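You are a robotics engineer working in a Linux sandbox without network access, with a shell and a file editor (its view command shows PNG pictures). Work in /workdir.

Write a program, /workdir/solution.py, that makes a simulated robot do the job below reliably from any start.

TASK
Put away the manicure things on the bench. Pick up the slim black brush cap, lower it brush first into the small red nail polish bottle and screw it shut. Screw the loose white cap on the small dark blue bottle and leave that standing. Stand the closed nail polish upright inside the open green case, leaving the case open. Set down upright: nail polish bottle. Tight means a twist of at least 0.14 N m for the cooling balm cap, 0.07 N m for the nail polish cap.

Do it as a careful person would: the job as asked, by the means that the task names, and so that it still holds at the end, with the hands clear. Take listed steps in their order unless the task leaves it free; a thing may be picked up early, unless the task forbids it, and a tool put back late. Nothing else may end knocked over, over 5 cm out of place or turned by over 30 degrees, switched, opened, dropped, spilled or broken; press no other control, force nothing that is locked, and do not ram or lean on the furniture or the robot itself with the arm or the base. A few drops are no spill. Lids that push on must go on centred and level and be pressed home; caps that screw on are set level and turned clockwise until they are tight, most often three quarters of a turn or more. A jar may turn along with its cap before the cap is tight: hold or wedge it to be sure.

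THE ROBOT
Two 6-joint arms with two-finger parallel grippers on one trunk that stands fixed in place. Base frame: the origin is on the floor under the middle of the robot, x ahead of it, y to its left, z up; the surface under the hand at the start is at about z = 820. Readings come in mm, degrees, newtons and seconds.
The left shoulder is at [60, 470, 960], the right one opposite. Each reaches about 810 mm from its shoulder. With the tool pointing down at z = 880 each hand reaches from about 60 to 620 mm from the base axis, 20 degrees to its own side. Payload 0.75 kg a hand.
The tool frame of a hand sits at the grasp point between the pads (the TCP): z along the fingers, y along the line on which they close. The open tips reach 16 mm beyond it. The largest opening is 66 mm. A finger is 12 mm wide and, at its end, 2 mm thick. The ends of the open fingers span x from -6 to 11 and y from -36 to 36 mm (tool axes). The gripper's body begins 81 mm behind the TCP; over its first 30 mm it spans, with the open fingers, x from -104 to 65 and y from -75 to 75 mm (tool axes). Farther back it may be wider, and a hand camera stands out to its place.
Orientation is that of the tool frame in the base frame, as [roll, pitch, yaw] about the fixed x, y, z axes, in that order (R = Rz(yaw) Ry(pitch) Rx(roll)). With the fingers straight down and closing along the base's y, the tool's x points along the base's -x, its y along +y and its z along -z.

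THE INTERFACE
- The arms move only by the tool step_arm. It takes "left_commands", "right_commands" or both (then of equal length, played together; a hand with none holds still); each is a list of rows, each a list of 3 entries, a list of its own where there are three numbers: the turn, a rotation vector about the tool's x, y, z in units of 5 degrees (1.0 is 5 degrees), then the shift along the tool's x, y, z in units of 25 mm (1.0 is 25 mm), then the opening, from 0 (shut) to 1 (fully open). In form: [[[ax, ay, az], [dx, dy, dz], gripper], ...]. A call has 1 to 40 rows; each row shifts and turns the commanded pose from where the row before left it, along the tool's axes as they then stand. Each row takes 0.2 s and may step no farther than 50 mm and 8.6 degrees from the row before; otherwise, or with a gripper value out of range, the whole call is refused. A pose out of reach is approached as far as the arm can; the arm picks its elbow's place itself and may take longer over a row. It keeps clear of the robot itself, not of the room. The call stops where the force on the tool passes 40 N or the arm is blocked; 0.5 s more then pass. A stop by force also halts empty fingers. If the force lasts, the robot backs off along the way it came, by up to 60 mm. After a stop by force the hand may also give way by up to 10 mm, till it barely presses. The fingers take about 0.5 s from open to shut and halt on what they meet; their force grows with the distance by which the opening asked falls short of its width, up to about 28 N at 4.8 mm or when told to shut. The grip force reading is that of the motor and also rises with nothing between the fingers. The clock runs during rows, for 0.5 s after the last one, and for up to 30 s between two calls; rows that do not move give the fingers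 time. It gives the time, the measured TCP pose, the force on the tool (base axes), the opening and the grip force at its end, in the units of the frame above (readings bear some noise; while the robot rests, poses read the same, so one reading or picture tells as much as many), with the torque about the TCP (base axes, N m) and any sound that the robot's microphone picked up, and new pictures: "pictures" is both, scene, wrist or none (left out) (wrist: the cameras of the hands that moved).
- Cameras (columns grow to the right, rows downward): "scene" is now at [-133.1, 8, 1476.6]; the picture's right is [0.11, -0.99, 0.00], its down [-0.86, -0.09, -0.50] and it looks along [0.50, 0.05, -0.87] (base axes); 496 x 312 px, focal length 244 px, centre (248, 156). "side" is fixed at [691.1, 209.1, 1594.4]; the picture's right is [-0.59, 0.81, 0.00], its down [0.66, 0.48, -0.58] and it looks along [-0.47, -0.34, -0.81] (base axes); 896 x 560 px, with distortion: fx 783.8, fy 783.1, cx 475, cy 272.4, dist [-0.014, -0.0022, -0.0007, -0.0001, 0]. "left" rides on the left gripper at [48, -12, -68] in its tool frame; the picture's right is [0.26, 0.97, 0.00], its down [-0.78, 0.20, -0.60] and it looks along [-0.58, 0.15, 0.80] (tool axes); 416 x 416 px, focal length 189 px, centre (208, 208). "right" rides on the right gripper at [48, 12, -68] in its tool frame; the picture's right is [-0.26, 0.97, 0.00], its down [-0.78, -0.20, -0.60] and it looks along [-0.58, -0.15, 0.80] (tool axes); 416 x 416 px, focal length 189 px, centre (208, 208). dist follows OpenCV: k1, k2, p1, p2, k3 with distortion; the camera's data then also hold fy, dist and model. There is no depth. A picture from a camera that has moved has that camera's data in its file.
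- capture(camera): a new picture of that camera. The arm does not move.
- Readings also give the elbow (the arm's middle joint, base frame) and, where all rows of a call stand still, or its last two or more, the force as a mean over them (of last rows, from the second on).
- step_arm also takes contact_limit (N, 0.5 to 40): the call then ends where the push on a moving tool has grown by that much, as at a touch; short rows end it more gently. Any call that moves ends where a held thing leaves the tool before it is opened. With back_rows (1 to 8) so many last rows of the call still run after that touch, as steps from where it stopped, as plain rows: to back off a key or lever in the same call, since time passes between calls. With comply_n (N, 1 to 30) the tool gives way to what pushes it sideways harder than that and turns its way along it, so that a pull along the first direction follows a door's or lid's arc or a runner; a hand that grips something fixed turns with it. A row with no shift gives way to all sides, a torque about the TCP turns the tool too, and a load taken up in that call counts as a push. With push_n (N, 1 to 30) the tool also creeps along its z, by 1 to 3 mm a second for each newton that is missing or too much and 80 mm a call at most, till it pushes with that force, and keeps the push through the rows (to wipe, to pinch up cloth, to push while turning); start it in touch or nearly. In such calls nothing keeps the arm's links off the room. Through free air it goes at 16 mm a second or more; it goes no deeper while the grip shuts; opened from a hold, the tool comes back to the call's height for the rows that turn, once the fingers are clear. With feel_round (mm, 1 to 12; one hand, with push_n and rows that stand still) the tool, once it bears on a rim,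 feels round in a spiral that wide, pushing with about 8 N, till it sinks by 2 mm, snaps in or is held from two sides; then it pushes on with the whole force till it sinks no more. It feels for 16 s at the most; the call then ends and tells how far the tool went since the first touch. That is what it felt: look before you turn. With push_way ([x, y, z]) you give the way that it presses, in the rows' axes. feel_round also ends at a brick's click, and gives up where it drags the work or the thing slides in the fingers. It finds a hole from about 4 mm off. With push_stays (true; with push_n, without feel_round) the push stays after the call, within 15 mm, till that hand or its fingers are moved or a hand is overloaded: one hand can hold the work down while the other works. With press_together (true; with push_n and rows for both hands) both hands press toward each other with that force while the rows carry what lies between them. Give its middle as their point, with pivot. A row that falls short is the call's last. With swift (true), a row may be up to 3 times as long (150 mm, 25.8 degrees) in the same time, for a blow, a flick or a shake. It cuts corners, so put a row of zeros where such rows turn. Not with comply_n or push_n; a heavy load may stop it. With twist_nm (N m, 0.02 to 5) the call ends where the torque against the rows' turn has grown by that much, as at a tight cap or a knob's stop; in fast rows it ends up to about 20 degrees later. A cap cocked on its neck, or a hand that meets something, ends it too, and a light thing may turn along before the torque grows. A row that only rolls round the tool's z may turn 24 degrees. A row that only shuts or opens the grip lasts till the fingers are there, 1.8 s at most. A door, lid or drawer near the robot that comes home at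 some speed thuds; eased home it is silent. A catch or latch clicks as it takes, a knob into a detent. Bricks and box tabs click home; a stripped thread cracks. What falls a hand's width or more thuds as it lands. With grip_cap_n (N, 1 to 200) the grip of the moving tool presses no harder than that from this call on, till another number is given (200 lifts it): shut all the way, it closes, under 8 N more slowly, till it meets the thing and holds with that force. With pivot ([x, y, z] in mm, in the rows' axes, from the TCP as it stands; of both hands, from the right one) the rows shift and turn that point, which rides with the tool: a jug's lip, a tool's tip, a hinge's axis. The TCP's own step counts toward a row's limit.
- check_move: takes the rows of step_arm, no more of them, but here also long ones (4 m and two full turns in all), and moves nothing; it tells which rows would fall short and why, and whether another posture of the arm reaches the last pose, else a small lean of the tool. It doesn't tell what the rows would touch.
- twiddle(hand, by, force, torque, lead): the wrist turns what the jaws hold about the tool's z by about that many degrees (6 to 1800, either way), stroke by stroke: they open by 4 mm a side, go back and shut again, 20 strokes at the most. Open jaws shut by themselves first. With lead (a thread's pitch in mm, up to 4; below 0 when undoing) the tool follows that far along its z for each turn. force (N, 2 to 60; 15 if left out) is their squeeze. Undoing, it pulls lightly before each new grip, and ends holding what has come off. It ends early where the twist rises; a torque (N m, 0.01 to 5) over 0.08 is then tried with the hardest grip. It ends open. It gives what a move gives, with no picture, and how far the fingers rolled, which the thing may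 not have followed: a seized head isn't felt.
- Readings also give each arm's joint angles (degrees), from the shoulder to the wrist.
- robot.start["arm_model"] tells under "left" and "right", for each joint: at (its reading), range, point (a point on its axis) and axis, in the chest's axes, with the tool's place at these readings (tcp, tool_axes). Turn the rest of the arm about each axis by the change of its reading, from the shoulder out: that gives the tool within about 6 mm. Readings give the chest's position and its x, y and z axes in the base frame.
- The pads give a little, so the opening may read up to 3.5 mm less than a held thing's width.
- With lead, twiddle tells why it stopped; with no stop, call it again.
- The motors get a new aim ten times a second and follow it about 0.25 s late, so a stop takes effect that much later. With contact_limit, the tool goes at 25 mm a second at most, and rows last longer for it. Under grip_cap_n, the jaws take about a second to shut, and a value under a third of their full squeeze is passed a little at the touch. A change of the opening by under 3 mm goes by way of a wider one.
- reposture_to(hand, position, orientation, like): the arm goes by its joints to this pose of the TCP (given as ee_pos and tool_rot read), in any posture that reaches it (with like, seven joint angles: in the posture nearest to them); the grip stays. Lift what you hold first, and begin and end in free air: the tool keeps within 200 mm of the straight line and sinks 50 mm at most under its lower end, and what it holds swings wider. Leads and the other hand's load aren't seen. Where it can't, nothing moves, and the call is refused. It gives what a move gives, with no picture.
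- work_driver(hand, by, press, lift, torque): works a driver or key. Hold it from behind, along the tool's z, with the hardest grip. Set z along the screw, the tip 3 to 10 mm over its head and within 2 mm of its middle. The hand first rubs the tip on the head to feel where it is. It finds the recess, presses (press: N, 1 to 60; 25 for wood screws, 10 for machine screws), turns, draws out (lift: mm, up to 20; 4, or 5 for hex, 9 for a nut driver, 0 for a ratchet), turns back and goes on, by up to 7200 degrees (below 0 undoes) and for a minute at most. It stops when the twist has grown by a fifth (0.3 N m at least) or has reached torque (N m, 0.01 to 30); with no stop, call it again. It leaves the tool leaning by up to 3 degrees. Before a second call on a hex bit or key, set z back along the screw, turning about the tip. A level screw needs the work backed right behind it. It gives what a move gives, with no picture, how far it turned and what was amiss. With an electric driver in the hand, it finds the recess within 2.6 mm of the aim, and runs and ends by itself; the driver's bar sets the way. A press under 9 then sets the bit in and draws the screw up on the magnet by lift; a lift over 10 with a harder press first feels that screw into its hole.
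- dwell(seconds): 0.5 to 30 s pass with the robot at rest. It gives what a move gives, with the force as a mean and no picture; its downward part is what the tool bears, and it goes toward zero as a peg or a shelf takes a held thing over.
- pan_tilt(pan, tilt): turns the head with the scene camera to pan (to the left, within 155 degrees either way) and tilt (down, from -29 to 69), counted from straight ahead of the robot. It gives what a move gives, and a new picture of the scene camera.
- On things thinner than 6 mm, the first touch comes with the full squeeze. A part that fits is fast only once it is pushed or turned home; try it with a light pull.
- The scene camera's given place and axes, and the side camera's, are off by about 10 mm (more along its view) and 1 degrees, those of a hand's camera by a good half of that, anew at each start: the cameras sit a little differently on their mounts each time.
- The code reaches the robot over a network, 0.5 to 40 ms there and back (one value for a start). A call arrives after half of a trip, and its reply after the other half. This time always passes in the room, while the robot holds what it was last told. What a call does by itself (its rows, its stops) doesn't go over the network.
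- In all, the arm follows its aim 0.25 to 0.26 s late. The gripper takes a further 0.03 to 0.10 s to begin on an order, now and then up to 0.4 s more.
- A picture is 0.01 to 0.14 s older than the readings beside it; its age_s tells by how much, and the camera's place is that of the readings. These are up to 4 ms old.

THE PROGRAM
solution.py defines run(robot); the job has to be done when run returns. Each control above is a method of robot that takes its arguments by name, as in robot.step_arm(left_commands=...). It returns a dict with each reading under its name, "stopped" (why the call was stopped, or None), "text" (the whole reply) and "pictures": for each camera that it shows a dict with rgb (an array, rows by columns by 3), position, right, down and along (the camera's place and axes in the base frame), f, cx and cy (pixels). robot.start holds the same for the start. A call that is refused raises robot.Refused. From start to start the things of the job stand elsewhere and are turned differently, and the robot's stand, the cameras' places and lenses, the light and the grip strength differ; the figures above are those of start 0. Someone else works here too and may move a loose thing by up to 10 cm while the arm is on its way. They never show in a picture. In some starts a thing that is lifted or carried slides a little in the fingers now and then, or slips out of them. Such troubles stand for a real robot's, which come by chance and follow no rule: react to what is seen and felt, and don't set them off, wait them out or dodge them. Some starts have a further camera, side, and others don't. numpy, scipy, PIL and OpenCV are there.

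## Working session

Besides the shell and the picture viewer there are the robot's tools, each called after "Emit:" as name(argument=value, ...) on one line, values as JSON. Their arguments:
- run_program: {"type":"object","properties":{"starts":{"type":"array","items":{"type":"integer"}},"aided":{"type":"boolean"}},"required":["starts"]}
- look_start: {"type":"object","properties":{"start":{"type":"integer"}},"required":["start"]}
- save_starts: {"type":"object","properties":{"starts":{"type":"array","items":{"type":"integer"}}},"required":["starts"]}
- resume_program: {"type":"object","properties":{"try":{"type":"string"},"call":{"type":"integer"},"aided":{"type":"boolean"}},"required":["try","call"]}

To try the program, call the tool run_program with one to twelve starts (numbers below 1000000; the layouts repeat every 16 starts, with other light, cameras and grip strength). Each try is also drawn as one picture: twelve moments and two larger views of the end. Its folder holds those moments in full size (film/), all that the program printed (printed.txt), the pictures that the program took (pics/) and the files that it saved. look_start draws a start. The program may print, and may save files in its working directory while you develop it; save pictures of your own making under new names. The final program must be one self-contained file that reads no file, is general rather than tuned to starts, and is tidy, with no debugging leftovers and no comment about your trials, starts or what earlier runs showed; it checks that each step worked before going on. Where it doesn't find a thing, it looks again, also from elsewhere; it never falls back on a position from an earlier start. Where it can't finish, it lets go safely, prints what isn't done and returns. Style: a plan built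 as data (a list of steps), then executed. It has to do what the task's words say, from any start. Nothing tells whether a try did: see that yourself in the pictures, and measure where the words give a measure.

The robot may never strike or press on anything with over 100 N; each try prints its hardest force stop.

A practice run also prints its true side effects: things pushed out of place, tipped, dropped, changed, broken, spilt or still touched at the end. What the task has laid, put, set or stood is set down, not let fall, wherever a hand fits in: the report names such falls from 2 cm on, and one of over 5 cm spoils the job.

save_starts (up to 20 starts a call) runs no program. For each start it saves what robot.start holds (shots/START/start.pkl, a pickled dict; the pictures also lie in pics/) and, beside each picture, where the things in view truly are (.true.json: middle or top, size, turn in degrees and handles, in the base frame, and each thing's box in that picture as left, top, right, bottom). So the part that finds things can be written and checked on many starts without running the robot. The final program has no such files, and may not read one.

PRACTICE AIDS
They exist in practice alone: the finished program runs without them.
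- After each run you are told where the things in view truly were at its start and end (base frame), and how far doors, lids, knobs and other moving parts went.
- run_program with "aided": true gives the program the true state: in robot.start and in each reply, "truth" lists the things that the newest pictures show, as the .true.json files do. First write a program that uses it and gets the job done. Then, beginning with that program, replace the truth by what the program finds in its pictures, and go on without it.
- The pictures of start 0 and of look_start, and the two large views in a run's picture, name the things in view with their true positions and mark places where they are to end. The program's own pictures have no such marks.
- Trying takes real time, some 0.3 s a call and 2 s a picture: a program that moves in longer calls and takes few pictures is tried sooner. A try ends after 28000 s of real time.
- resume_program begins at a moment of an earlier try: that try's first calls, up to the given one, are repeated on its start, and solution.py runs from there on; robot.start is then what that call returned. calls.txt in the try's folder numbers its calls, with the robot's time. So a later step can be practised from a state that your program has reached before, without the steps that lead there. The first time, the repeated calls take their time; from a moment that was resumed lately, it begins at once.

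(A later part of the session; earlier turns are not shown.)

Emit:
run_program(starts=[222,224,225,227,231,232], aided=true)

```text
start 222: the program ran to its end; ended at 407 s after 292 calls; force stops 0; side effects: none; picture: runs/050_start222/film.png
truly, at the start (base frame, mm): nail polish bottle middle [391.0, -90.0, 837.0], turned -164.0 degrees; cooling balm bottle middle [485.0, 161.0, 854.0], turned -166.0 degrees; travel soap case top [435.0, 19.0, 823.0], turned 24.0 degrees; travel soap case lid middle [414.0, 66.0, 887.0], turned to 120.0 degrees (shut 0.0, open 140.0); hand soap pump middle [554.0, 250.0, 975.0], slid to -0.0 (shut 0.0, open 12.0); cooling balm cap middle [340.0, 0.0, 829.0], turned -90.0 degrees; nail polish cap middle [400.0, -200.0, 850.0], turned -90.0 degrees; travel soap case middle [435.0, 19.0, 838.0], turned 24.0 degrees; hand soap bottle middle [565.0, 250.0, 886.0], turned -90.0 degrees; mouthwash bottle middle [555.0, 370.0, 904.0], turned -90.0 degrees; lipstick cap middle [540.0, -270.0, 871.0], turned -90.0 degrees; nail tip stand middle [640.0, 155.0, 833.0], turned -90.0 degrees; middle bench drawer middle [460.0, 149.0, 669.0], slid to 0.0 (shut 0.0, open 400.0); makeup sponge middle [555.0, -200.0, 834.0]; electric toothbrush middle [670.0, 285.0, 941.0], turned -90.0 degrees; lipstick middle [540.0, -270.0, 853.0], turned -90.0 degrees
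truly, at the end (base frame, mm): nail polish bottle middle [437.0, 19.0, 841.0], turned -124.0 degrees; cooling balm bottle middle [480.0, 163.0, 854.0], turned -13.0 degrees; travel soap case top [435.0, 19.0, 823.0], turned 24.0 degrees; mouthwash cap middle [555.0, 370.0, 982.0], turned -90.0 degrees; hand soap pump middle [554.0, 250.0, 975.0], slid to -0.0 (shut 0.0, open 12.0); mouthwash bottle middle [555.0, 370.0, 904.0], turned -90.0 degrees; towel tongs middle [522.0, -455.0, 828.0], turned -90.0 degrees; cooling balm cap middle [480.0, 163.0, 882.0], turned -145.0 degrees; lipstick cap middle [540.0, -270.0, 871.0], turned -90.0 degrees; lipstick middle [540.0, -270.0, 853.0], turned -90.0 degrees; hand soap bottle middle [565.0, 250.0, 886.0], turned -90.0 degrees; sprung arm of the tongs middle [549.0, -470.0, 828.0], turned to 12.0 degrees (shut 0.0, open 12.0); toothbrush middle [525.0, 534.0, 827.0], turned -86.0 degrees; travel soap case lid middle [414.0, 67.0, 887.0], turned to 120.1 degrees (shut 0.0, open 140.0); makeup sponge middle [555.0, -200.0, 834.0]; toothbrush key middle [653.0, 285.0, 920.0], slid to -0.0 (shut 0.0, open 3.0)
truly, parts that move: travel soap case lid turns from 0 (shut) to 140 (open) degrees: 120 at the start, 120 to 120.1 on the way, 120.1 at the end; hand soap pump slides from 0 (shut) to 12 (open) mm: -0 at the start, -0 to -0 on the way, -0 at the end; middle bench drawer slides from 0 (shut) to 400 (open) mm: 0 at the start, 0 to 0 on the way, 0 at the end; sprung arm of the tongs turns from 0 (shut) to 12 (open) degrees: 12 at the start, 12 to 12 on the way, 12 at the end; toothbrush key slides from 0 (shut) to 3 (open) mm: -0 at the start, -0 to -0 on the way, -0 at the end; right bench drawer slides from 0 (shut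) to 400 (open) mm: 0 at the start, 0 to 0 on the way, 0 at the end; wax warmer dial turns from 0 (shut) to 180 (open) degrees: 0 at the start, 0 to 0 on the way, 0 at the end
The job is done.

start 224: the program ran to its end; ended at 447 s after 314 calls; force stops 0; side effects: none; picture: runs/050_start224/film.png
truly, at the start (base frame, mm): nail polish bottle middle [462.0, -185.0, 837.0], turned -163.0 degrees; cooling balm bottle middle [430.0, -12.0, 854.0], turned -52.0 degrees; travel soap case top [339.0, 160.0, 823.0], turned 179.0 degrees; travel soap case lid middle [338.0, 108.0, 887.0], turned to 120.0 degrees (shut 0.0, open 140.0); nail polish cap middle [400.0, -200.0, 850.0], turned -90.0 degrees; travel soap case middle [339.0, 160.0, 838.0], turned 179.0 degrees; cooling balm cap middle [340.0, 0.0, 829.0], turned -90.0 degrees; hand soap pump middle [554.0, 250.0, 975.0], slid to -0.0 (shut 0.0, open 12.0); lipstick cap middle [540.0, -270.0, 871.0], turned -90.0 degrees; makeup sponge middle [555.0, -200.0, 834.0]; lipstick middle [540.0, -270.0, 853.0], turned -90.0 degrees; hand soap bottle middle [565.0, 250.0, 886.0], turned -90.0 degrees; mouthwash cap middle [555.0, 370.0, 982.0], turned -90.0 degrees; gel nail tip middle [640.0, 117.0, 849.0], turned -90.0 degrees; wax pot middle [590.0, -72.0, 864.0], turned -110.0 degrees; gel nail tip middle [640.0, 136.0, 849.0], turned -90.0 degrees
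truly, at the end (base frame, mm): nail polish bottle middle [339.0, 162.0, 841.0], turned 178.0 degrees; cooling balm bottle middle [431.0, -10.0, 854.0], turned -108.0 degrees; travel soap case top [339.0, 160.0, 823.0], turned 179.0 degrees; nail polish cap middle [339.0, 162.0, 862.0], turned -48.0 degrees; mouthwash cap middle [555.0, 370.0, 982.0], turned -90.0 degrees; travel soap case middle [339.0, 160.0, 838.0], turned 179.0 degrees; mouthwash bottle middle [555.0, 370.0, 904.0], turned -90.0 degrees; hand soap pump middle [554.0, 250.0, 975.0], slid to -0.0 (shut 0.0, open 12.0); towel tongs middle [522.0, -455.0, 828.0], turned -90.0 degrees; lipstick cap middle [540.0, -270.0, 871.0], turned -90.0 degrees; travel soap case lid middle [338.0, 108.0, 887.0], turned to 120.1 degrees (shut 0.0, open 140.0); lipstick middle [540.0, -270.0, 853.0], turned -90.0 degrees; sprung arm of the tongs middle [549.0, -470.0, 828.0], turned to 12.0 degrees (shut 0.0, open 12.0); hand soap bottle middle [565.0, 250.0, 886.0], turned -90.0 degrees; toothbrush middle [525.0, 534.0, 827.0], turned -86.0 degrees; makeup sponge middle [555.0, -200.0, 834.0]
truly, parts that move: travel soap case lid turns from 0 (shut) to 140 (open) degrees: 120 at the start, 120 to 120.1 on the way, 120.1 at the end; hand soap pump slides from 0 (shut) to 12 (open) mm: -0 at the start, -0 to -0 on the way, -0 at the end; sprung arm of the tongs turns from 0 (shut) to 12 (open) degrees: 12 at the start, 12 to 12 on the way, 12 at the end; toothbrush key slides from 0 (shut) to 3 (open) mm: -0 at the start, -0 to -0 on the way, -0 at the end; right bench drawer slides from 0 (shut) to 400 (open) mm: 0 at the start, 0 to 0 on the way, 0 at the end; middle bench drawer slides from 0 (shut) to 400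 (open) mm: 0 at the start, 0 to 0 on the way, 0 at the end
The job is done.

start 225: the program ran to its end; ended at 417 s after 316 calls; force stops 0; side effects: none; picture: runs/050_start225/film.png
truly, at the start (base frame, mm): nail polish bottle middle [363.0, -170.0, 837.0], turned -97.0 degrees; cooling balm bottle middle [465.0, 43.0, 854.0], turned 151.0 degrees; travel soap case top [366.0, 170.0, 823.0], turned 77.0 degrees; travel soap case lid middle [315.0, 181.0, 887.0], turned to 120.0 degrees (shut 0.0, open 140.0); travel soap case middle [366.0, 170.0, 838.0], turned 77.0 degrees; nail polish cap middle [450.0, -200.0, 850.0], turned -90.0 degrees; cooling balm cap middle [390.0, 0.0, 829.0], turned -90.0 degrees; hand soap pump middle [604.0, 250.0, 975.0], slid to -0.0 (shut 0.0, open 12.0); hand soap bottle middle [615.0, 250.0, 886.0], turned -90.0 degrees; lipstick cap middle [590.0, -270.0, 871.0], turned -90.0 degrees; mouthwash cap middle [605.0, 370.0, 982.0], turned -90.0 degrees; lipstick middle [590.0, -270.0, 853.0], turned -90.0 degrees; makeup sponge middle [605.0, -200.0, 834.0]; mouthwash bottle middle [605.0, 370.0, 904.0], turned -90.0 degrees; gel nail tip middle [690.0, 155.0, 849.0], turned -90.0 degrees; gel nail tip middle [690.0, 174.0, 849.0], turned -90.0 degrees
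truly, at the end (base frame, mm): nail polish bottle middle [370.0, 169.0, 841.0], turned 53.0 degrees; cooling balm bottle middle [464.0, 43.0, 854.0], turned -72.0 degrees; travel soap case top [366.0, 170.0, 823.0], turned 77.0 degrees; travel soap case lid middle [316.0, 181.0, 887.0], turned to 120.1 degrees (shut 0.0, open 140.0); nail polish cap middle [370.0, 169.0, 862.0], turned 62.0 degrees; travel soap case middle [366.0, 170.0, 838.0], turned 77.0 degrees; mouthwash cap middle [605.0, 370.0, 982.0], turned -90.0 degrees; mouthwash bottle middle [605.0, 370.0, 904.0], turned -90.0 degrees; hand soap pump middle [604.0, 250.0, 975.0], slid to -0.0 (shut 0.0, open 12.0); towel tongs middle [572.0, -455.0, 828.0], turned -90.0 degrees; lipstick cap middle [590.0, -270.0, 871.0], turned -90.0 degrees; lipstick middle [590.0, -270.0, 853.0], turned -90.0 degrees; sprung arm of the tongs middle [598.0, -470.0, 828.0], turned to 12.0 degrees (shut 0.0, open 12.0); hand soap bottle middle [615.0, 250.0, 886.0], turned -90.0 degrees; toothbrush middle [575.0, 534.0, 827.0], turned -86.0 degrees; cooling balm cap middle [464.0, 43.0, 882.0], turned 38.0 degrees
truly, parts that move: travel soap case lid turns from 0 (shut) to 140 (open) degrees: 120 at the start, 120 to 120.1 on the way, 120.1 at the end; hand soap pump slides from 0 (shut) to 12 (open) mm: -0 at the start, -0 to -0 on the way, -0 at the end; sprung arm of the tongs turns from 0 (shut) to 12 (open) degrees: 12 at the start, 12 to 12 on the way, 12 at the end; right bench drawer slides from 0 (shut) to 400 (open) mm: 0 at the start, 0 to 0 on the way, 0 at the end; middle bench drawer slides from 0 (shut) to 400 (open) mm: 0 at the start, 0 to 0 on the way, 0 at the end; toothbrush key slides from 0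 (shut) to 3 (open) mm: -0 at the start, -0 to -0 on the way, -0 at the end
The job is done.

start 227: the program ran to its end; ended at 420 s after 305 calls; force stops 0; side effects: none; picture: runs/050_start227/film.png
truly, at the start (base frame, mm): nail polish bottle middle [456.0, 37.0, 837.0], turned 172.0 degrees; cooling balm bottle middle [394.0, -43.0, 854.0], turned 140.0 degrees; travel soap case top [362.0, 250.0, 823.0], turned -97.0 degrees; nail polish cap middle [400.0, -200.0, 850.0], turned -90.0 degrees; travel soap case lid middle [414.0, 244.0, 887.0], turned to 120.0 degrees (shut 0.0, open 140.0); travel soap case middle [362.0, 250.0, 838.0], turned -97.0 degrees; cooling balm cap middle [340.0, 0.0, 829.0], turned -90.0 degrees; hand soap pump middle [554.0, 250.0, 975.0], slid to -0.0 (shut 0.0, open 12.0); lipstick cap middle [540.0, -270.0, 871.0], turned -90.0 degrees; hand soap bottle middle [565.0, 250.0, 886.0], turned -90.0 degrees; lipstick middle [540.0, -270.0, 853.0], turned -90.0 degrees; makeup sponge middle [555.0, -200.0, 834.0]; mouthwash cap middle [555.0, 370.0, 982.0], turned -90.0 degrees; mouthwash bottle middle [555.0, 370.0, 904.0], turned -90.0 degrees; wax pot middle [590.0, -72.0, 864.0], turned -110.0 degrees; gel nail tip middle [640.0, 136.0, 849.0], turned -90.0 degrees
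truly, at the end (base frame, mm): nail polish bottle middle [363.0, 249.0, 841.0], turned -76.0 degrees; cooling balm bottle middle [396.0, -39.0, 854.0], turned -101.0 degrees; travel soap case top [362.0, 250.0, 823.0], turned -97.0 degrees; nail polish cap middle [363.0, 249.0, 862.0], turned -17.0 degrees; travel soap case lid middle [414.0, 244.0, 887.0], turned to 120.1 degrees (shut 0.0, open 140.0); travel soap case middle [362.0, 250.0, 838.0], turned -97.0 degrees; mouthwash cap middle [555.0, 370.0, 982.0], turned -90.0 degrees; mouthwash bottle middle [555.0, 370.0, 904.0], turned -90.0 degrees; hand soap pump middle [554.0, 250.0, 975.0], slid to -0.0 (shut 0.0, open 12.0); towel tongs middle [522.0, -455.0, 828.0], turned -90.0 degrees; lipstick cap middle [540.0, -270.0, 871.0], turned -90.0 degrees; lipstick middle [540.0, -270.0, 853.0], turned -90.0 degrees; sprung arm of the tongs middle [549.0, -470.0, 828.0], turned to 12.0 degrees (shut 0.0, open 12.0); hand soap bottle middle [565.0, 250.0, 886.0], turned -90.0 degrees; toothbrush middle [525.0, 534.0, 827.0], turned -86.0 degrees; makeup sponge middle [555.0, -200.0, 834.0]
truly, parts that move: travel soap case lid turns from 0 (shut) to 140 (open) degrees: 120 at the start, 120 to 120.1 on the way, 120.1 at the end; hand soap pump slides from 0 (shut) to 12 (open) mm: -0 at the start, -0 to -0 on the way, -0 at the end; sprung arm of the tongs turns from 0 (shut) to 12 (open) degrees: 12 at the start, 12 to 12 on the way, 12 at the end; toothbrush key slides from 0 (shut) to 3 (open) mm: -0 at the start, -0 to -0 on the way, -0 at the end; middle bench drawer slides from 0 (shut) to 400 (open) mm: 0 at the start, 0 to 0 on the way, 0 at the end; right bench drawer slides from 0 (shut) to 400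 (open) mm: 0 at the start, 0 to 0 on the way, 0 at the end; wax warmer dial turns from 0 (shut) to 180 (open) degrees: 0 at the start, 0 to 0 on the way, 0 at the end
The job is done.

start 231: the program ran to its end; ended at 395 s after 291 calls; force stops 0; side effects: none; picture: runs/050_start231/film.png
truly, at the start (base frame, mm): nail polish bottle middle [416.0, -96.0, 837.0], turned -74.0 degrees; cooling balm bottle middle [369.0, 121.0, 854.0], turned 98.0 degrees; travel soap case top [393.0, 254.0, 823.0], turned 38.0 degrees; travel soap case lid middle [361.0, 295.0, 887.0], turned to 120.0 degrees (shut 0.0, open 140.0); nail polish cap middle [400.0, -150.0, 850.0], turned -90.0 degrees; travel soap case middle [393.0, 254.0, 838.0], turned 38.0 degrees; hand soap pump middle [554.0, 300.0, 975.0], slid to -0.0 (shut 0.0, open 12.0); cooling balm cap middle [340.0, 50.0, 829.0], turned -90.0 degrees; hand soap bottle middle [565.0, 300.0, 886.0], turned -90.0 degrees; lipstick cap middle [540.0, -220.0, 871.0], turned -90.0 degrees; makeup sponge middle [555.0, -150.0, 834.0]; lipstick middle [540.0, -220.0, 853.0], turned -90.0 degrees; mouthwash bottle middle [555.0, 420.0, 904.0], turned -90.0 degrees; wax pot middle [590.0, -22.0, 864.0], turned -110.0 degrees; gel nail tip middle [640.0, 224.0, 849.0], turned -90.0 degrees; gel nail tip middle [640.0, 205.0, 849.0], turned -90.0 degrees
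truly, at the end (base frame, mm): nail polish bottle middle [396.0, 250.0, 841.0], turned -164.0 degrees; cooling balm bottle middle [369.0, 121.0, 854.0], turned -153.0 degrees; travel soap case top [393.0, 254.0, 823.0], turned 38.0 degrees; travel soap case lid middle [361.0, 294.0, 887.0], turned to 120.1 degrees (shut 0.0, open 140.0); nail polish cap middle [396.0, 250.0, 862.0], turned 46.0 degrees; travel soap case middle [393.0, 254.0, 838.0], turned 38.0 degrees; mouthwash cap middle [555.0, 420.0, 982.0], turned -90.0 degrees; hand soap pump middle [554.0, 300.0, 975.0], slid to -0.0 (shut 0.0, open 12.0); mouthwash bottle middle [555.0, 420.0, 904.0], turned -90.0 degrees; cooling balm cap middle [369.0, 121.0, 882.0], turned -66.0 degrees; towel tongs middle [522.0, -405.0, 828.0], turned -90.0 degrees; hand soap bottle middle [565.0, 300.0, 886.0], turned -90.0 degrees; sprung arm of the tongs middle [549.0, -420.0, 828.0], turned to 12.0 degrees (shut 0.0, open 12.0); lipstick cap middle [540.0, -220.0, 871.0], turned -90.0 degrees; lipstick middle [540.0, -220.0, 853.0], turned -90.0 degrees; toothbrush middle [525.0, 584.0, 827.0], turned -86.0 degrees
truly, parts that move: travel soap case lid turns from 0 (shut) to 140 (open) degrees: 120 at the start, 120 to 120.1 on the way, 120.1 at the end; hand soap pump slides from 0 (shut) to 12 (open) mm: -0 at the start, -0 to -0 on the way, -0 at the end; sprung arm of the tongs turns from 0 (shut) to 12 (open) degrees: 12 at the start, 12 to 12 on the way, 12 at the end; right bench drawer slides from 0 (shut) to 400 (open) mm: 0 at the start, 0 to 0 on the way, 0 at the end; toothbrush key slides from 0 (shut) to 3 (open) mm: -0 at the start, -0 to -0 on the way, -0 at the end; wax warmer dial turns from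 0 (shut) to 180 (open) degrees: 0 at the start, 0 to 0 on the way, 0 at the end; middle bench drawer slides from 0 (shut) to 400 (open) mm: 0 at the start, 0 to 0 on the way, 0 at the end
The job is done.

start 232: the program ran to its end; ended at 372 s after 253 calls; force stops 0; side effects: none; picture: runs/050_start232/film.png
truly, at the start (base frame, mm): nail polish bottle middle [448.0, -132.0, 837.0], turned -64.0 degrees; cooling balm bottle middle [385.0, -86.0, 854.0], turned -59.0 degrees; travel soap case top [372.0, 301.0, 823.0], turned -117.0 degrees; nail polish cap middle [400.0, -200.0, 850.0], turned -90.0 degrees; lipstick cap middle [540.0, -270.0, 871.0], turned -90.0 degrees; lipstick middle [540.0, -270.0, 853.0], turned -90.0 degrees; makeup sponge middle [555.0, -200.0, 834.0]; cooling balm cap middle [340.0, 0.0, 829.0], turned -90.0 degrees; travel soap case lid middle [418.0, 277.0, 887.0], turned to 120.0 degrees (shut 0.0, open 140.0); hand soap pump middle [554.0, 250.0, 975.0], slid to -0.0 (shut 0.0, open 12.0); travel soap case middle [372.0, 301.0, 838.0], turned -117.0 degrees; towel tongs middle [522.0, -455.0, 828.0], turned -90.0 degrees; wax pot middle [590.0, -72.0, 864.0], turned -110.0 degrees; face cream lid middle [680.0, -220.0, 866.0], turned -90.0 degrees; face cream jar middle [680.0, -220.0, 844.0], turned -90.0 degrees; sprung arm of the tongs middle [548.0, -470.0, 828.0], turned to 12.0 degrees (shut 0.0, open 12.0)
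truly, at the end (base frame, mm): nail polish bottle middle [371.0, 301.0, 841.0], turned -40.0 degrees; cooling balm bottle middle [388.0, -86.0, 854.0], turned 50.0 degrees; travel soap case top [372.0, 301.0, 823.0], turned -117.0 degrees; nail polish cap middle [371.0, 301.0, 862.0], turned -42.0 degrees; travel soap case lid middle [419.0, 277.0, 887.0], turned to 120.1 degrees (shut 0.0, open 140.0); travel soap case middle [372.0, 301.0, 838.0], turned -117.0 degrees; mouthwash cap middle [555.0, 370.0, 982.0], turned -90.0 degrees; mouthwash bottle middle [555.0, 370.0, 904.0], turned -90.0 degrees; hand soap pump middle [554.0, 250.0, 975.0], slid to -0.0 (shut 0.0, open 12.0); towel tongs middle [522.0, -455.0, 828.0], turned -90.0 degrees; lipstick cap middle [540.0, -270.0, 871.0], turned -90.0 degrees; lipstick middle [540.0, -270.0, 853.0], turned -90.0 degrees; sprung arm of the tongs middle [548.0, -470.0, 828.0], turned to 12.0 degrees (shut 0.0, open 12.0); cooling balm cap middle [388.0, -86.0, 882.0], turned 34.0 degrees; hand soap bottle middle [565.0, 250.0, 886.0], turned -90.0 degrees; toothbrush middle [525.0, 534.0, 827.0], turned -86.0 degrees
truly, parts that move: travel soap case lid turns from 0 (shut) to 140 (open) degrees: 120 at the start, 120 to 120.1 on the way, 120.1 at the end; hand soap pump slides from 0 (shut) to 12 (open) mm: -0 at the start, -0 to -0 on the way, -0 at the end; sprung arm of the tongs turns from 0 (shut) to 12 (open) degrees: 12 at the start, 12 to 12 on the way, 12 at the end; toothbrush key slides from 0 (shut) to 3 (open) mm: -0 at the start, -0 to -0 on the way, -0 at the end; right bench drawer slides from 0 (shut) to 400 (open) mm: 0 at the start, 0 to 0 on the way, 0 at the end; middle bench drawer slides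 from 0 (shut) to 400 (open) mm: 0 at the start, 0 to 0 on the way, 0 at the end; straightener arm turns from -9 (shut) to 0 (open) degrees: -9 at the start, -9 to -9 on the way, -9 at the end
The job is done.
```

```bash
cd /workdir; dev/sum.sh '050_*'; for d in runs/050_*; do echo -n "$(grep -h '  thread' $d/log.txt | sed -E 's/.*thread (.)[a-z]* \[(.*), (.*)\]/\1\2:\3/' | tr '\n' ' ')| "; done; echo; grep -h "  tight" runs/050_*/log.txt | sed -E 's/.* w([0-9.]+) /w\1 /'
```

```text
050_start222 turn 168+12 turn 247+23 | T n13 T31 T n16 T45 | enter TFT lower TTTTTT regrip 0 minfit 0.36
050_start224 turn 169+11 turn 246+23 | T n10 T24 T n16 T45 | enter TT lower TTTTTTTT regrip 0 minfit 0.44
050_start225 turn 164+16 turn 248+22 | T n25 T18 T n30 T32 | enter TT lower TTTTTTT regrip 1 minfit 0.38
050_start227 turn 166+14 turn 249+22 | T n14 T26 T n18 T42 | enter TT lower TTTTTT regrip 0 minfit 0.44
050_start231 turn 169+11 turn 247+23 | T n29 T14 T n17 T45 | enter TT lower TTTTTT regrip 0 minfit 0.35
050_start232 turn 166+14 turn 247+24 | T n14 T21 T n14 T52 | enter TT lower TTTTTT regrip 0 minfit 0.43
T0.33:0.95 T0.25:0.92 | T0.33:0.94 T0.26:0.91 | T0.31:0.95 T0.28:0.98 | T0.26:0.77 T0.2:0.79 | T0.39:0.98 T0.29:0.86 | T0.33:0.97 T0.27:0.93 | 
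w14.0 6 7 6 34 11 11 6 34 20 36 38 19 39 [-5.0, 57.0]
w22.0 4 7 25 27 30 30 16 37 38 24 41 27 42 43 63 52 [161.0, 15.0]
w14.0 29 11 28 16 23 16 24 26 24 32 [-98.0, 30.0]
w21.7 5 9 32 29 13 22 23 18 17 45 48 48 32 34 62 47 [-158.0, 163.0]
w13.9 25 29 20 -2 18 18 9 8 11 32 10 18 13 17 23 5 9 28 18 16 16 31 10 20 12 [-5.0, 1.0]
w21.3 2 3 6 8 10 13 24 23 26 22 19 22 32 26 20 40 31 12 32 19 19 28 33 33 34 31 46 37 16 29 [55.0, 172.0]
w14.0 17 9 6 6 4 9 21 18 20 16 40 12 39 26 [-9.0, 33.0]
w22.2 4 3 10 13 9 16 39 21 24 22 20 48 35 35 41 44 53 47 [-17.0, 111.0]
w14.2 8 7 7 9 6 7 36 17 19 13 25 11 13 8 13 16 14 40 16 23 15 27 22 8 9 14 37 11 8 [170.0, 9.0]
w21.9 2 3 10 8 16 23 13 18 18 39 28 26 39 53 42 48 60 [21.0, 123.0]
w13.8 20 9 23 11 12 7 30 19 23 20 29 12 12 31 [4.0, 2.0]
w22.1 1 7 12 10 14 13 15 23 44 43 46 48 62 66 [148.0, 132.0]
```

```bash
cd /workdir; ls; ls src dev; wc -l src/*.py
```

```text
__pycache__
dev
pics
runs
shots
solution.py
src
start0
v
dev:
__pycache__
a1.py
a10.py
a11.py
a12.py
a13.py
a14.py
a15.py
a16.py
a17.py
a18.py
a19.py
a2.py
a20.py
a21.py
a22.py
a23.py
a24.py
a25.py
a26.py
a27.py
a28.py
a29.py
a3.py
a30.py
a31.py
a32.py
a33.py
a34.py
a35.py
a36.py
a37.py
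a38.py
a39.py
a4.py
a40.py
a41.py
a42.py
a43.py
a44.py
a45.py
a46.py
a47.py
a48.py
a49.py
a5.py
a50.py
a51.py
a52.py
a53.py
a54.py
a55.py
a56.py
a57.py
a58.py
a59.py
a6.py
a60.py
a61.py
a62.py
a63.py
a64.py
a65.py
a66.py
a67.py
a68.py
a69.py
a7.py
a70.py
a8.py
a9.py
ba.py
base.py
brief.sh
brush.pkl
cal0.pkl
cal10.pkl
cal12.pkl
cal14.pkl
cal6.pkl
cal97.pkl
drop.py
drop2.py
drop3.py
e1.py
e10.py
e11.py
e12.py
e13.py
e14.py
e15.py
e16.py
e17.py
e18.py
e2.py
e3.py
e4.py
e5.py
e6.py
e7.py
e8.py
e9.py
endview.py
he.pkl
he4.pkl
id0.pkl
id1.pkl
id2.pkl
lib.py
mk.sh
old_d_shapes.py
s0_air.pkl
s0_blue.pkl
s0_cal.pkl
s0_in.pkl
s0_over.pkl
show.sh
src_032
src_040
src_041
src_045
src_049
sub.py
sum.sh
swing.pkl
trace.py
truth.py
white.pkl
x.py

src:
a_geom.py
b_robot.py
c_calib.py
d_shapes.py
e_search.py
f_space.py
g_world.py
h_hands.py
i_job.py
j_plan.py
  158 src/a_geom.py
  232 src/b_robot.py
  270 src/c_calib.py
  184 src/d_shapes.py
   92 src/e_search.py
   63 src/f_space.py
  282 src/g_world.py
  311 src/h_hands.py
  365 src/i_job.py
   54 src/j_plan.py
 2011 total
```

```bash
cd /workdir; cat src/h_hands.py
```

```text
# ------------------------------------------------------------ the hands' skills

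STANDOFF = 60.0  # how far back along the fingers a hand looks before it goes in
LIFT = 28.0
BORNE = 14.0  # the upward force that is more than the joints' friction
LEANS = (0, 12, -12, 24, -24, 36, -36, 48, -48)
CROSSWISE = (-90, 96, -102, 105, -114, 114)
SLANTING = (78, -78, 66, -66, 54, -54)

# An arm, where it takes a thing, and the tool's pose in the thing's frame.
Grasp = collections.namedtuple("Grasp", "arm grip tool")


def grasp_pose(grip, around, lean, depth=PAD):
    """The tool's pose on a thing: turned around its axis, leaning from it, the axis so deep in the fingers."""
    R = yaw(around) @ turn([0, lean, 0]) @ DOWN
    return Pose(UP * grip.height - depth * R[:, 2], R)


def standing(place, cost=0.0):
    """Goals for a thing that is to stand at a place, turned any way."""
    return [(cost, Pose(place, yaw(angle))) for angle in range(0, 360, 15)]


def straightened(pose, place):
    return Pose(place, swing(pose.R[:, 2], UP) @ pose.R)


class Stop:
    """Costs of a hand's stop at a thing: it comes and goes along its fingers, or lifts the thing."""

    def __init__(self, arm, grip, space, lift=LIFT, unwound=False):
        self.arm, self.space, self.lift, self.unwound = arm, space, lift, unwound
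        self.body = Body(grip.opening)

    def poses(self, pose):
        return [pose.shifted(UP * self.lift), pose.backed(STANDOFF), pose]

    def strain(self, pose):
        if pose.R[2, 2] > -0.5 or self.arm.chain.stretch(pose) < 10:
            return BLOCKED
        roll = self.arm.chain.sense * self.arm.joints_for(pose)[5]
        wish = (roll + ROLL_END) / 150 if self.unwound else 0.1 * abs(roll) / ROLL_END
        return max(map(self.arm.strain, self.poses(pose))) + wish

    def risk(self, pose):
        return max(self.space.risk(self.body, at) for at in self.poses(pose) + [pose.backed(STANDOFF / 2)])

    def best(self, goals, tool):
        """The cost of the best of some (cost, pose) goals for a thing so held, and the tool's pose there."""
        return cheapest([(cost + self.strain(goal @ tool), goal @ tool) for cost, goal in goals], self.risk)


class Hands:
    """Moves that carry things about, each of them checked."""

    def __init__(self, rig, world):
        self.rig, self.world = rig, world

    def travel(self, arm, goal, speed=130.0):
        """Go to a pose by a way that is clear; a load is carried no higher than need be."""
        world, load = self.world, self.world.load(arm)
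        space, body = world.space(arm), world.body(arm)
        if space.risk(body, arm.pose) >= BLOCKED:
            self.rig.move({arm: arm.pose.shifted(UP * LIFT) if load else arm.pose.backed(STANDOFF)}, 50)

        def raised(pose, level):
            pose = pose.shifted(UP * max(0, world.z + level - pose(body.points)[:, 2].min()))
            while arm.chain.stretch(pose) < 14 and pose.p[0] > 200:
                pose = pose.shifted(-5 * yaw(arm.heading(pose.p))[:, 0])
            return pose

        def way(level):
            aims, last = [], arm.pose
            for stop in (raised(last, level), raised(goal, level), goal):
                if norm(stop.p - last.p) + norm(turn_of(stop.R.T @ last.R)) > 3:
                    aims += arm.path_to(arm.joints_for(stop), speed, aims[-1] if aims else None)
                    aims, last = aims + aims[-1:], stop
            return aims or [arm.aim]

        def risk(aims):
            risks = [space.risk(body, arm.tool_at(q), comfort=24) for q in aims]
            return max(risks) + 0.1 * sum(risks)

        liked = 120 if not load and norm((goal.p - arm.pose.p)[:2]) > 50 else 0
        ways = [(abs(level - liked) / 200, way(level)) for level in (0, 30, 55, 85, 120, 160, 200)]
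        self.rig.play({arm: cheapest(ways, risk, np.inf)[1]}, 1)
        if norm(arm.pose.p - goal.p) > 35:
            raise Trouble(f"the {arm.hand} hand did not get to its place")

    def park(self, arm):
        """Take a hand out of the other's way; a load stays upright."""
        place = np.array([290, 380 * arm.side, self.world.z + 200])
        if norm(arm.pose.p - place) > 25:
            kept = Pose(place, yaw(arm.heading(place) - arm.heading(arm.pose.p)) @ arm.pose.R)
            self.travel(arm, kept if self.world.load(arm) and arm.reaches(kept) else arm.facing(place, 10), 160)

    def plan_pick(self, thing, goals, lift=LIFT, grips=None, leans=LEANS, lean_cost=0.6, unwound=False):
        """The best grasp from which a thing can reach one of its goals, if there is one."""
        grips = [grip._replace(play=play) for grip in grips or thing.grips for play in (PLAY, LEAST_PLAY)]
        space, options = self.world.space(without=[thing]), []
        itself = Space(-np.inf, [[0, 0]], [thing.pose(thing.shape.points)])
        free = [arm for arm in self.rig.arms if not self.world.load(arm)]
        depths = (PAD,) if thing.upright else (PAD, PAD + 5)
        for arm, grip, lean, depth in itertools.product(free, grips, leans, depths):
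            here = Stop(arm, grip, space, unwound=unwound and not goals)
            arounds = range(0, 360, 90 if grip.square and thing.upright else 15)
            tools = [grasp_pose(grip, around, lean, depth) for around in arounds]
            strains = [here.strain(thing.pose @ tool) for tool in tools]
            if min(strains) >= BLOCKED or itself.risk(here.body, thing.pose @ tools[0]) >= BLOCKED:
                continue
            cost = lean_cost * abs(abs(lean) - abs(leans[0])) / 48 + (depth - PAD) / 5 + (PLAY - grip.play) / 4
            cost += Stop(arm, grip, space, lift, unwound).best(goals, tools[0])[0] if goals else 0
            options += [(cost + strain, (here, Grasp(arm, grip, tool))) for strain, tool in zip(strains, tools)]
        option = cheapest(options, lambda option: option[0].risk(thing.pose @ option[1].tool))[1]
        return option and option[1]

    def close_on(self, thing, grasp):
        """From the standoff, go in to a thing and grip it."""
        arm, goal = grasp.arm, thing.pose @ grasp.tool
        self.rig.settle(arm, goal.backed(STANDOFF), 3, 8, tries=3)
        self.rig.settle(arm, goal.backed(9), 1.5, 3, speed=70, tries=4)
        self.rig.settle(arm, goal)
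        self.rig.set_grip(arm, 0)
        if not -4.5 < arm.width - grasp.grip.width < 3.5:
            self.rig.set_grip(arm, grasp.grip.opening)
            self.rig.move({arm: goal.backed(STANDOFF)}, 60)
            thing.lost = not thing.arm
            raise Trouble(f"the fingers missed the {thing.name}")

    def take(self, thing, grasp):
        """Grip a resting thing."""
        thing.strayed = False
        if not grasp:
            thing.awkward = True
            raise Trouble(f"no hand can get at the {thing.name}")
        arm = grasp.arm
        self.park(self.rig.other(arm))
        arm.grip = grasp.grip.opening
        self.travel(arm, (thing.pose @ grasp.tool).backed(STANDOFF))
        for _ in range(3):
            if self.world.confirm(thing, [self.world.look(arm)]) < 2.5:
                break
            self.rig.move({arm: (thing.pose @ grasp.tool).backed(STANDOFF)}, 50)
        self.close_on(thing, grasp)
        aside = arm.pose.inverse()(thing.pose(UP * grasp.grip.height))[1]
        thing.hand_to(arm, thing.pose.shifted(-aside * arm.pose.R[:, 1]), grasp.grip)

    def lift(self, thing, height=LIFT):
        arm = thing.arm
        self.rig.settle(arm, arm.pose.shifted(UP * height), 9, 5, tries=3)
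        if not arm.holds(thing.held_at):
            raise Trouble(f"the {thing.name} did not stay in the fingers")

    def carry(self, thing, goals, lift=LIFT, unwound=False):
        """Bring a held thing over the best of its goals; gives that place."""
        arm = thing.arm
        self.park(self.rig.other(arm))
        stop = Stop(arm, thing.held_at, self.world.space(without=[thing]), lift, unwound)
        pose = stop.best(goals, thing.in_hand.inverse())[1]
        if not pose:
            thing.awkward = True
            raise Trouble(f"the hand can't bring the {thing.name} to its place")
        self.travel(arm, pose.shifted(UP * lift), 100)
        return pose(thing.in_hand.p)

    def hold_at(self, thing, place, within, height, askew=3.0, tries=9):
        """Hold a thing with its foot at a place, and upright if it leans by more than askew."""
        arm = thing.arm
        pose = straightened(thing.pose, place) @ thing.in_hand.inverse()
        if angle_between(thing.pose.R[:, 2], UP) < askew or not arm.reaches(pose):
            pose = arm.pose.shifted(place - thing.pose.p)
        self.rig.settle(arm, pose, within, height, thing.in_hand.p, 40, tries)

    def sink(self, thing, place):
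        """Bring a thing down to just over a place. In small steps no joint turns back, so it keeps to its line."""
        for _ in range(12):
            off = place - thing.pose.p
            if off[2] > -4.5 and norm(off[:2]) < 0.6:
                return
            rise = 9 if off[2] > -2.5 else np.clip(off[2] + 2.5, min(-3, off[2] / 2), -1)
            self.rig.shift(thing.arm, np.r_[off[:2], rise], thing.in_hand.p, speed=20)

    def lower(self, thing, place):
        """Lower a thing in small steps until something bears it; tells whether its foot is then at the place."""
        arm, stalls = thing.arm, 0
        with self.rig.touching(arm):
            self.hold_at(thing, place + UP * min(12, thing.pose.p[2] - place[2]), 1.5, 3, askew=5, tries=5)
            for _ in range(16):
                before = thing.pose.p
                self.rig.shift(arm, np.r_[(place - before)[:2], -3.5 * (1 + stalls)], speed=20)
                stalls = (stalls + 1) * (before[2] - thing.pose.p[2] < 1.5 or arm.force[2] > BORNE)
                if stalls > (thing.pose.p[2] > place[2] + 2):
                    break
        return abs(thing.pose.p[2] - place[2]) < 5

    def release(self, thing, z):
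        """Let go of a thing that stands on the level z, draw back and see that it stays."""
        arm = thing.arm
        thing.hand_to(None, straightened(thing.pose, np.r_[thing.middle[:2], z]))
        self.rig.set_grip(arm, thing.held_at.opening)
        self.rig.move({arm: arm.pose.backed(STANDOFF)}, 60)
        self.world.confirm(thing, [self.world.look(arm)])

    def bring(self, thing, goals, lift=LIFT, into=None):
        """Pick a thing up, unless it is held, and stand it at one of its goals, which may lie in another thing."""
        if not thing.arm:
            self.take(thing, self.plan_pick(thing, goals, lift))
            self.lift(thing)
        place = self.carry(thing, goals, lift)
        views = [self.world.look(thing.arm)]
        self.world.confirm_held(thing, views)
        if into:
            place = into.pose.inverse()(place)
            self.world.confirm(into, views)
            place = into.pose(place)
        self.lower(thing, place)
        self.release(thing, place[2])

    def plan_meeting(self, thing, grip, tools, turning):
        """Where a hand holds a thing out to the other, and the best of some tool poses on it for that one."""
        arm, other = thing.arm, self.rig.other(thing.arm)
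        own, theirs = Body(thing.held_at.opening), Body(grip.opening)
        space, options = self.world.space(without=[thing]), []
        palm = cKDTree(thing.in_hand.inverse()(PALM))
        tools = [tool for tool in tools if palm.query(tool(theirs.points))[0].min() > 10]
        for tilt, roll, tool in itertools.product((45,) if turning else (45, 57), range(0, 360, 15), tools):
            R = turn([-tilt * arm.side, 0, 0]) @ DOWN @ yaw(roll)
            askew = angle_between(R @ thing.in_hand.R @ tool.R[:, 2], [0, arm.side, -1])
            if askew > (10 if turning else 30):
                continue
            for x, y, height in itertools.product((320, 360), (0, -50, 50), (75, 110, 145, 180)):
                pose = Pose([x, y, self.world.z + height] - R @ thing.in_hand(UP * grip.height), R)
                wound = turning * (arm.chain.sense * arm.joints_for(pose)[5] + 180)
                cost = (height + wound + askew) / 150 + arm.strain(pose) + other.strain(pose @ thing.in_hand @ tool)
                options.append((cost, (pose, tool)))

        def risk(option):
            pose, taking = option[0], option[0] @ thing.in_hand @ option[1]
            poses = [pose @ Pose(R=yaw(roll)) for roll in range(0, 360, 45)] if turning else [pose]
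            return max([space.risk(own, at, 24) for at in poses]
                       + [space.risk(theirs, taking.backed(back), 24) for back in (0, STANDOFF)])

        option = cheapest(options, risk)[1]
        if not option:
            raise Trouble("there is no room for the hands to meet")
        return option

    def meet(self, thing, grip, tools, turning=False):
        """Hold a thing out to the other hand, which grips it too."""
        arm, other = thing.arm, self.rig.other(thing.arm)
        meeting, tool = self.plan_meeting(thing, grip, tools, turning)
        self.park(other)
        self.travel(arm, meeting, 100)
        other.grip = grip.opening
        self.travel(other, (thing.pose @ tool).backed(STANDOFF))
        self.world.confirm_held(thing, [self.world.look(arm), self.world.look(other)])
        self.close_on(thing, Grasp(other, grip, tool))
        thing.hand_to(other, grip=grip)

    def draw_back(self, arm):
        """Open a hand and draw it back along its fingers."""
        self.rig.set_grip(arm, arm.width + PLAY)
        self.rig.move({arm: arm.pose.backed(STANDOFF)}, 70)

    def hand_over(self, thing):
        """Pass a thing that is held crosswise to the other hand, which takes it from its top."""
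        arm, grip = thing.arm, max(thing.grips + thing.shared, key=lambda grip: grip.height)
        around = bearing(thing.in_hand.R[1])
        self.meet(thing, grip, [grasp_pose(grip, around + half, 0) for half in (0, 180)])
        self.draw_back(arm)

    def let_go(self, arm):
        """Lower what a hand holds to the bench, wherever it is, and open the fingers."""
        thing = self.world.load(arm)
        drop = max(0, thing.pose(thing.shape.points)[:, 2].min() - self.world.z)
        with contextlib.suppress(Trouble):
            self.rig.settle(arm, arm.pose.shifted(-UP * drop), 5, 2, speed=25, tries=4)
        thing.hand_to(None)
        self.draw_back(arm)

    def give_up(self, thing):
        """Part with a thing that has slid out of its grip. It may still hang by its top, so it is lowered first."""
        if thing.arm.width > 3:
            thing.hand_to(thing.arm, thing.pose @ Pose(UP * (thing.pad_height + 5 - thing.shape.height)))
            self.let_go(thing.arm)
        thing.hand_to(None)
        thing.lost = thing.strayed = True

    def watch(self, arm, point, subjects=()):
        """Bring a free hand to where its camera sees a point from the side, clear of a hand that turns over it."""
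        world, body, options = self.world, Body(FULL_OPEN), []
        turning = sweep(CIRCLE, (75, 110), (112, 140), (112, 240)) + [*point[:2], world.z]
        space, between = world.space(arm, more=[turning]), world.space(without=subjects).solids
        for lean, swerve, away, height in itertools.product((45, 28), (0, 22, -22, 44, -44), (140, 175, 210),
                                                            (70, 105, 140)):
            place = point[:2] - away * yaw(arm.heading(point) + swerve)[:2, 0]
            pose = Pose([*place, world.z + height], arm.facing(point, lean, swerve=swerve).R)
            options.append((away / 100 + height / 100 + arm.strain(pose), pose))

        def further(pose):
            line = subdivide([pose(arm.eye().p), point], 8)
            return space.risk(body, pose, comfort=24) + 3 * (between.query(line)[0].min() < 22)

        pose = cheapest(options, further)[1]
        if pose:
            arm.grip = FULL_OPEN
            self.travel(arm, pose, 160)
        return bool(pose)
```

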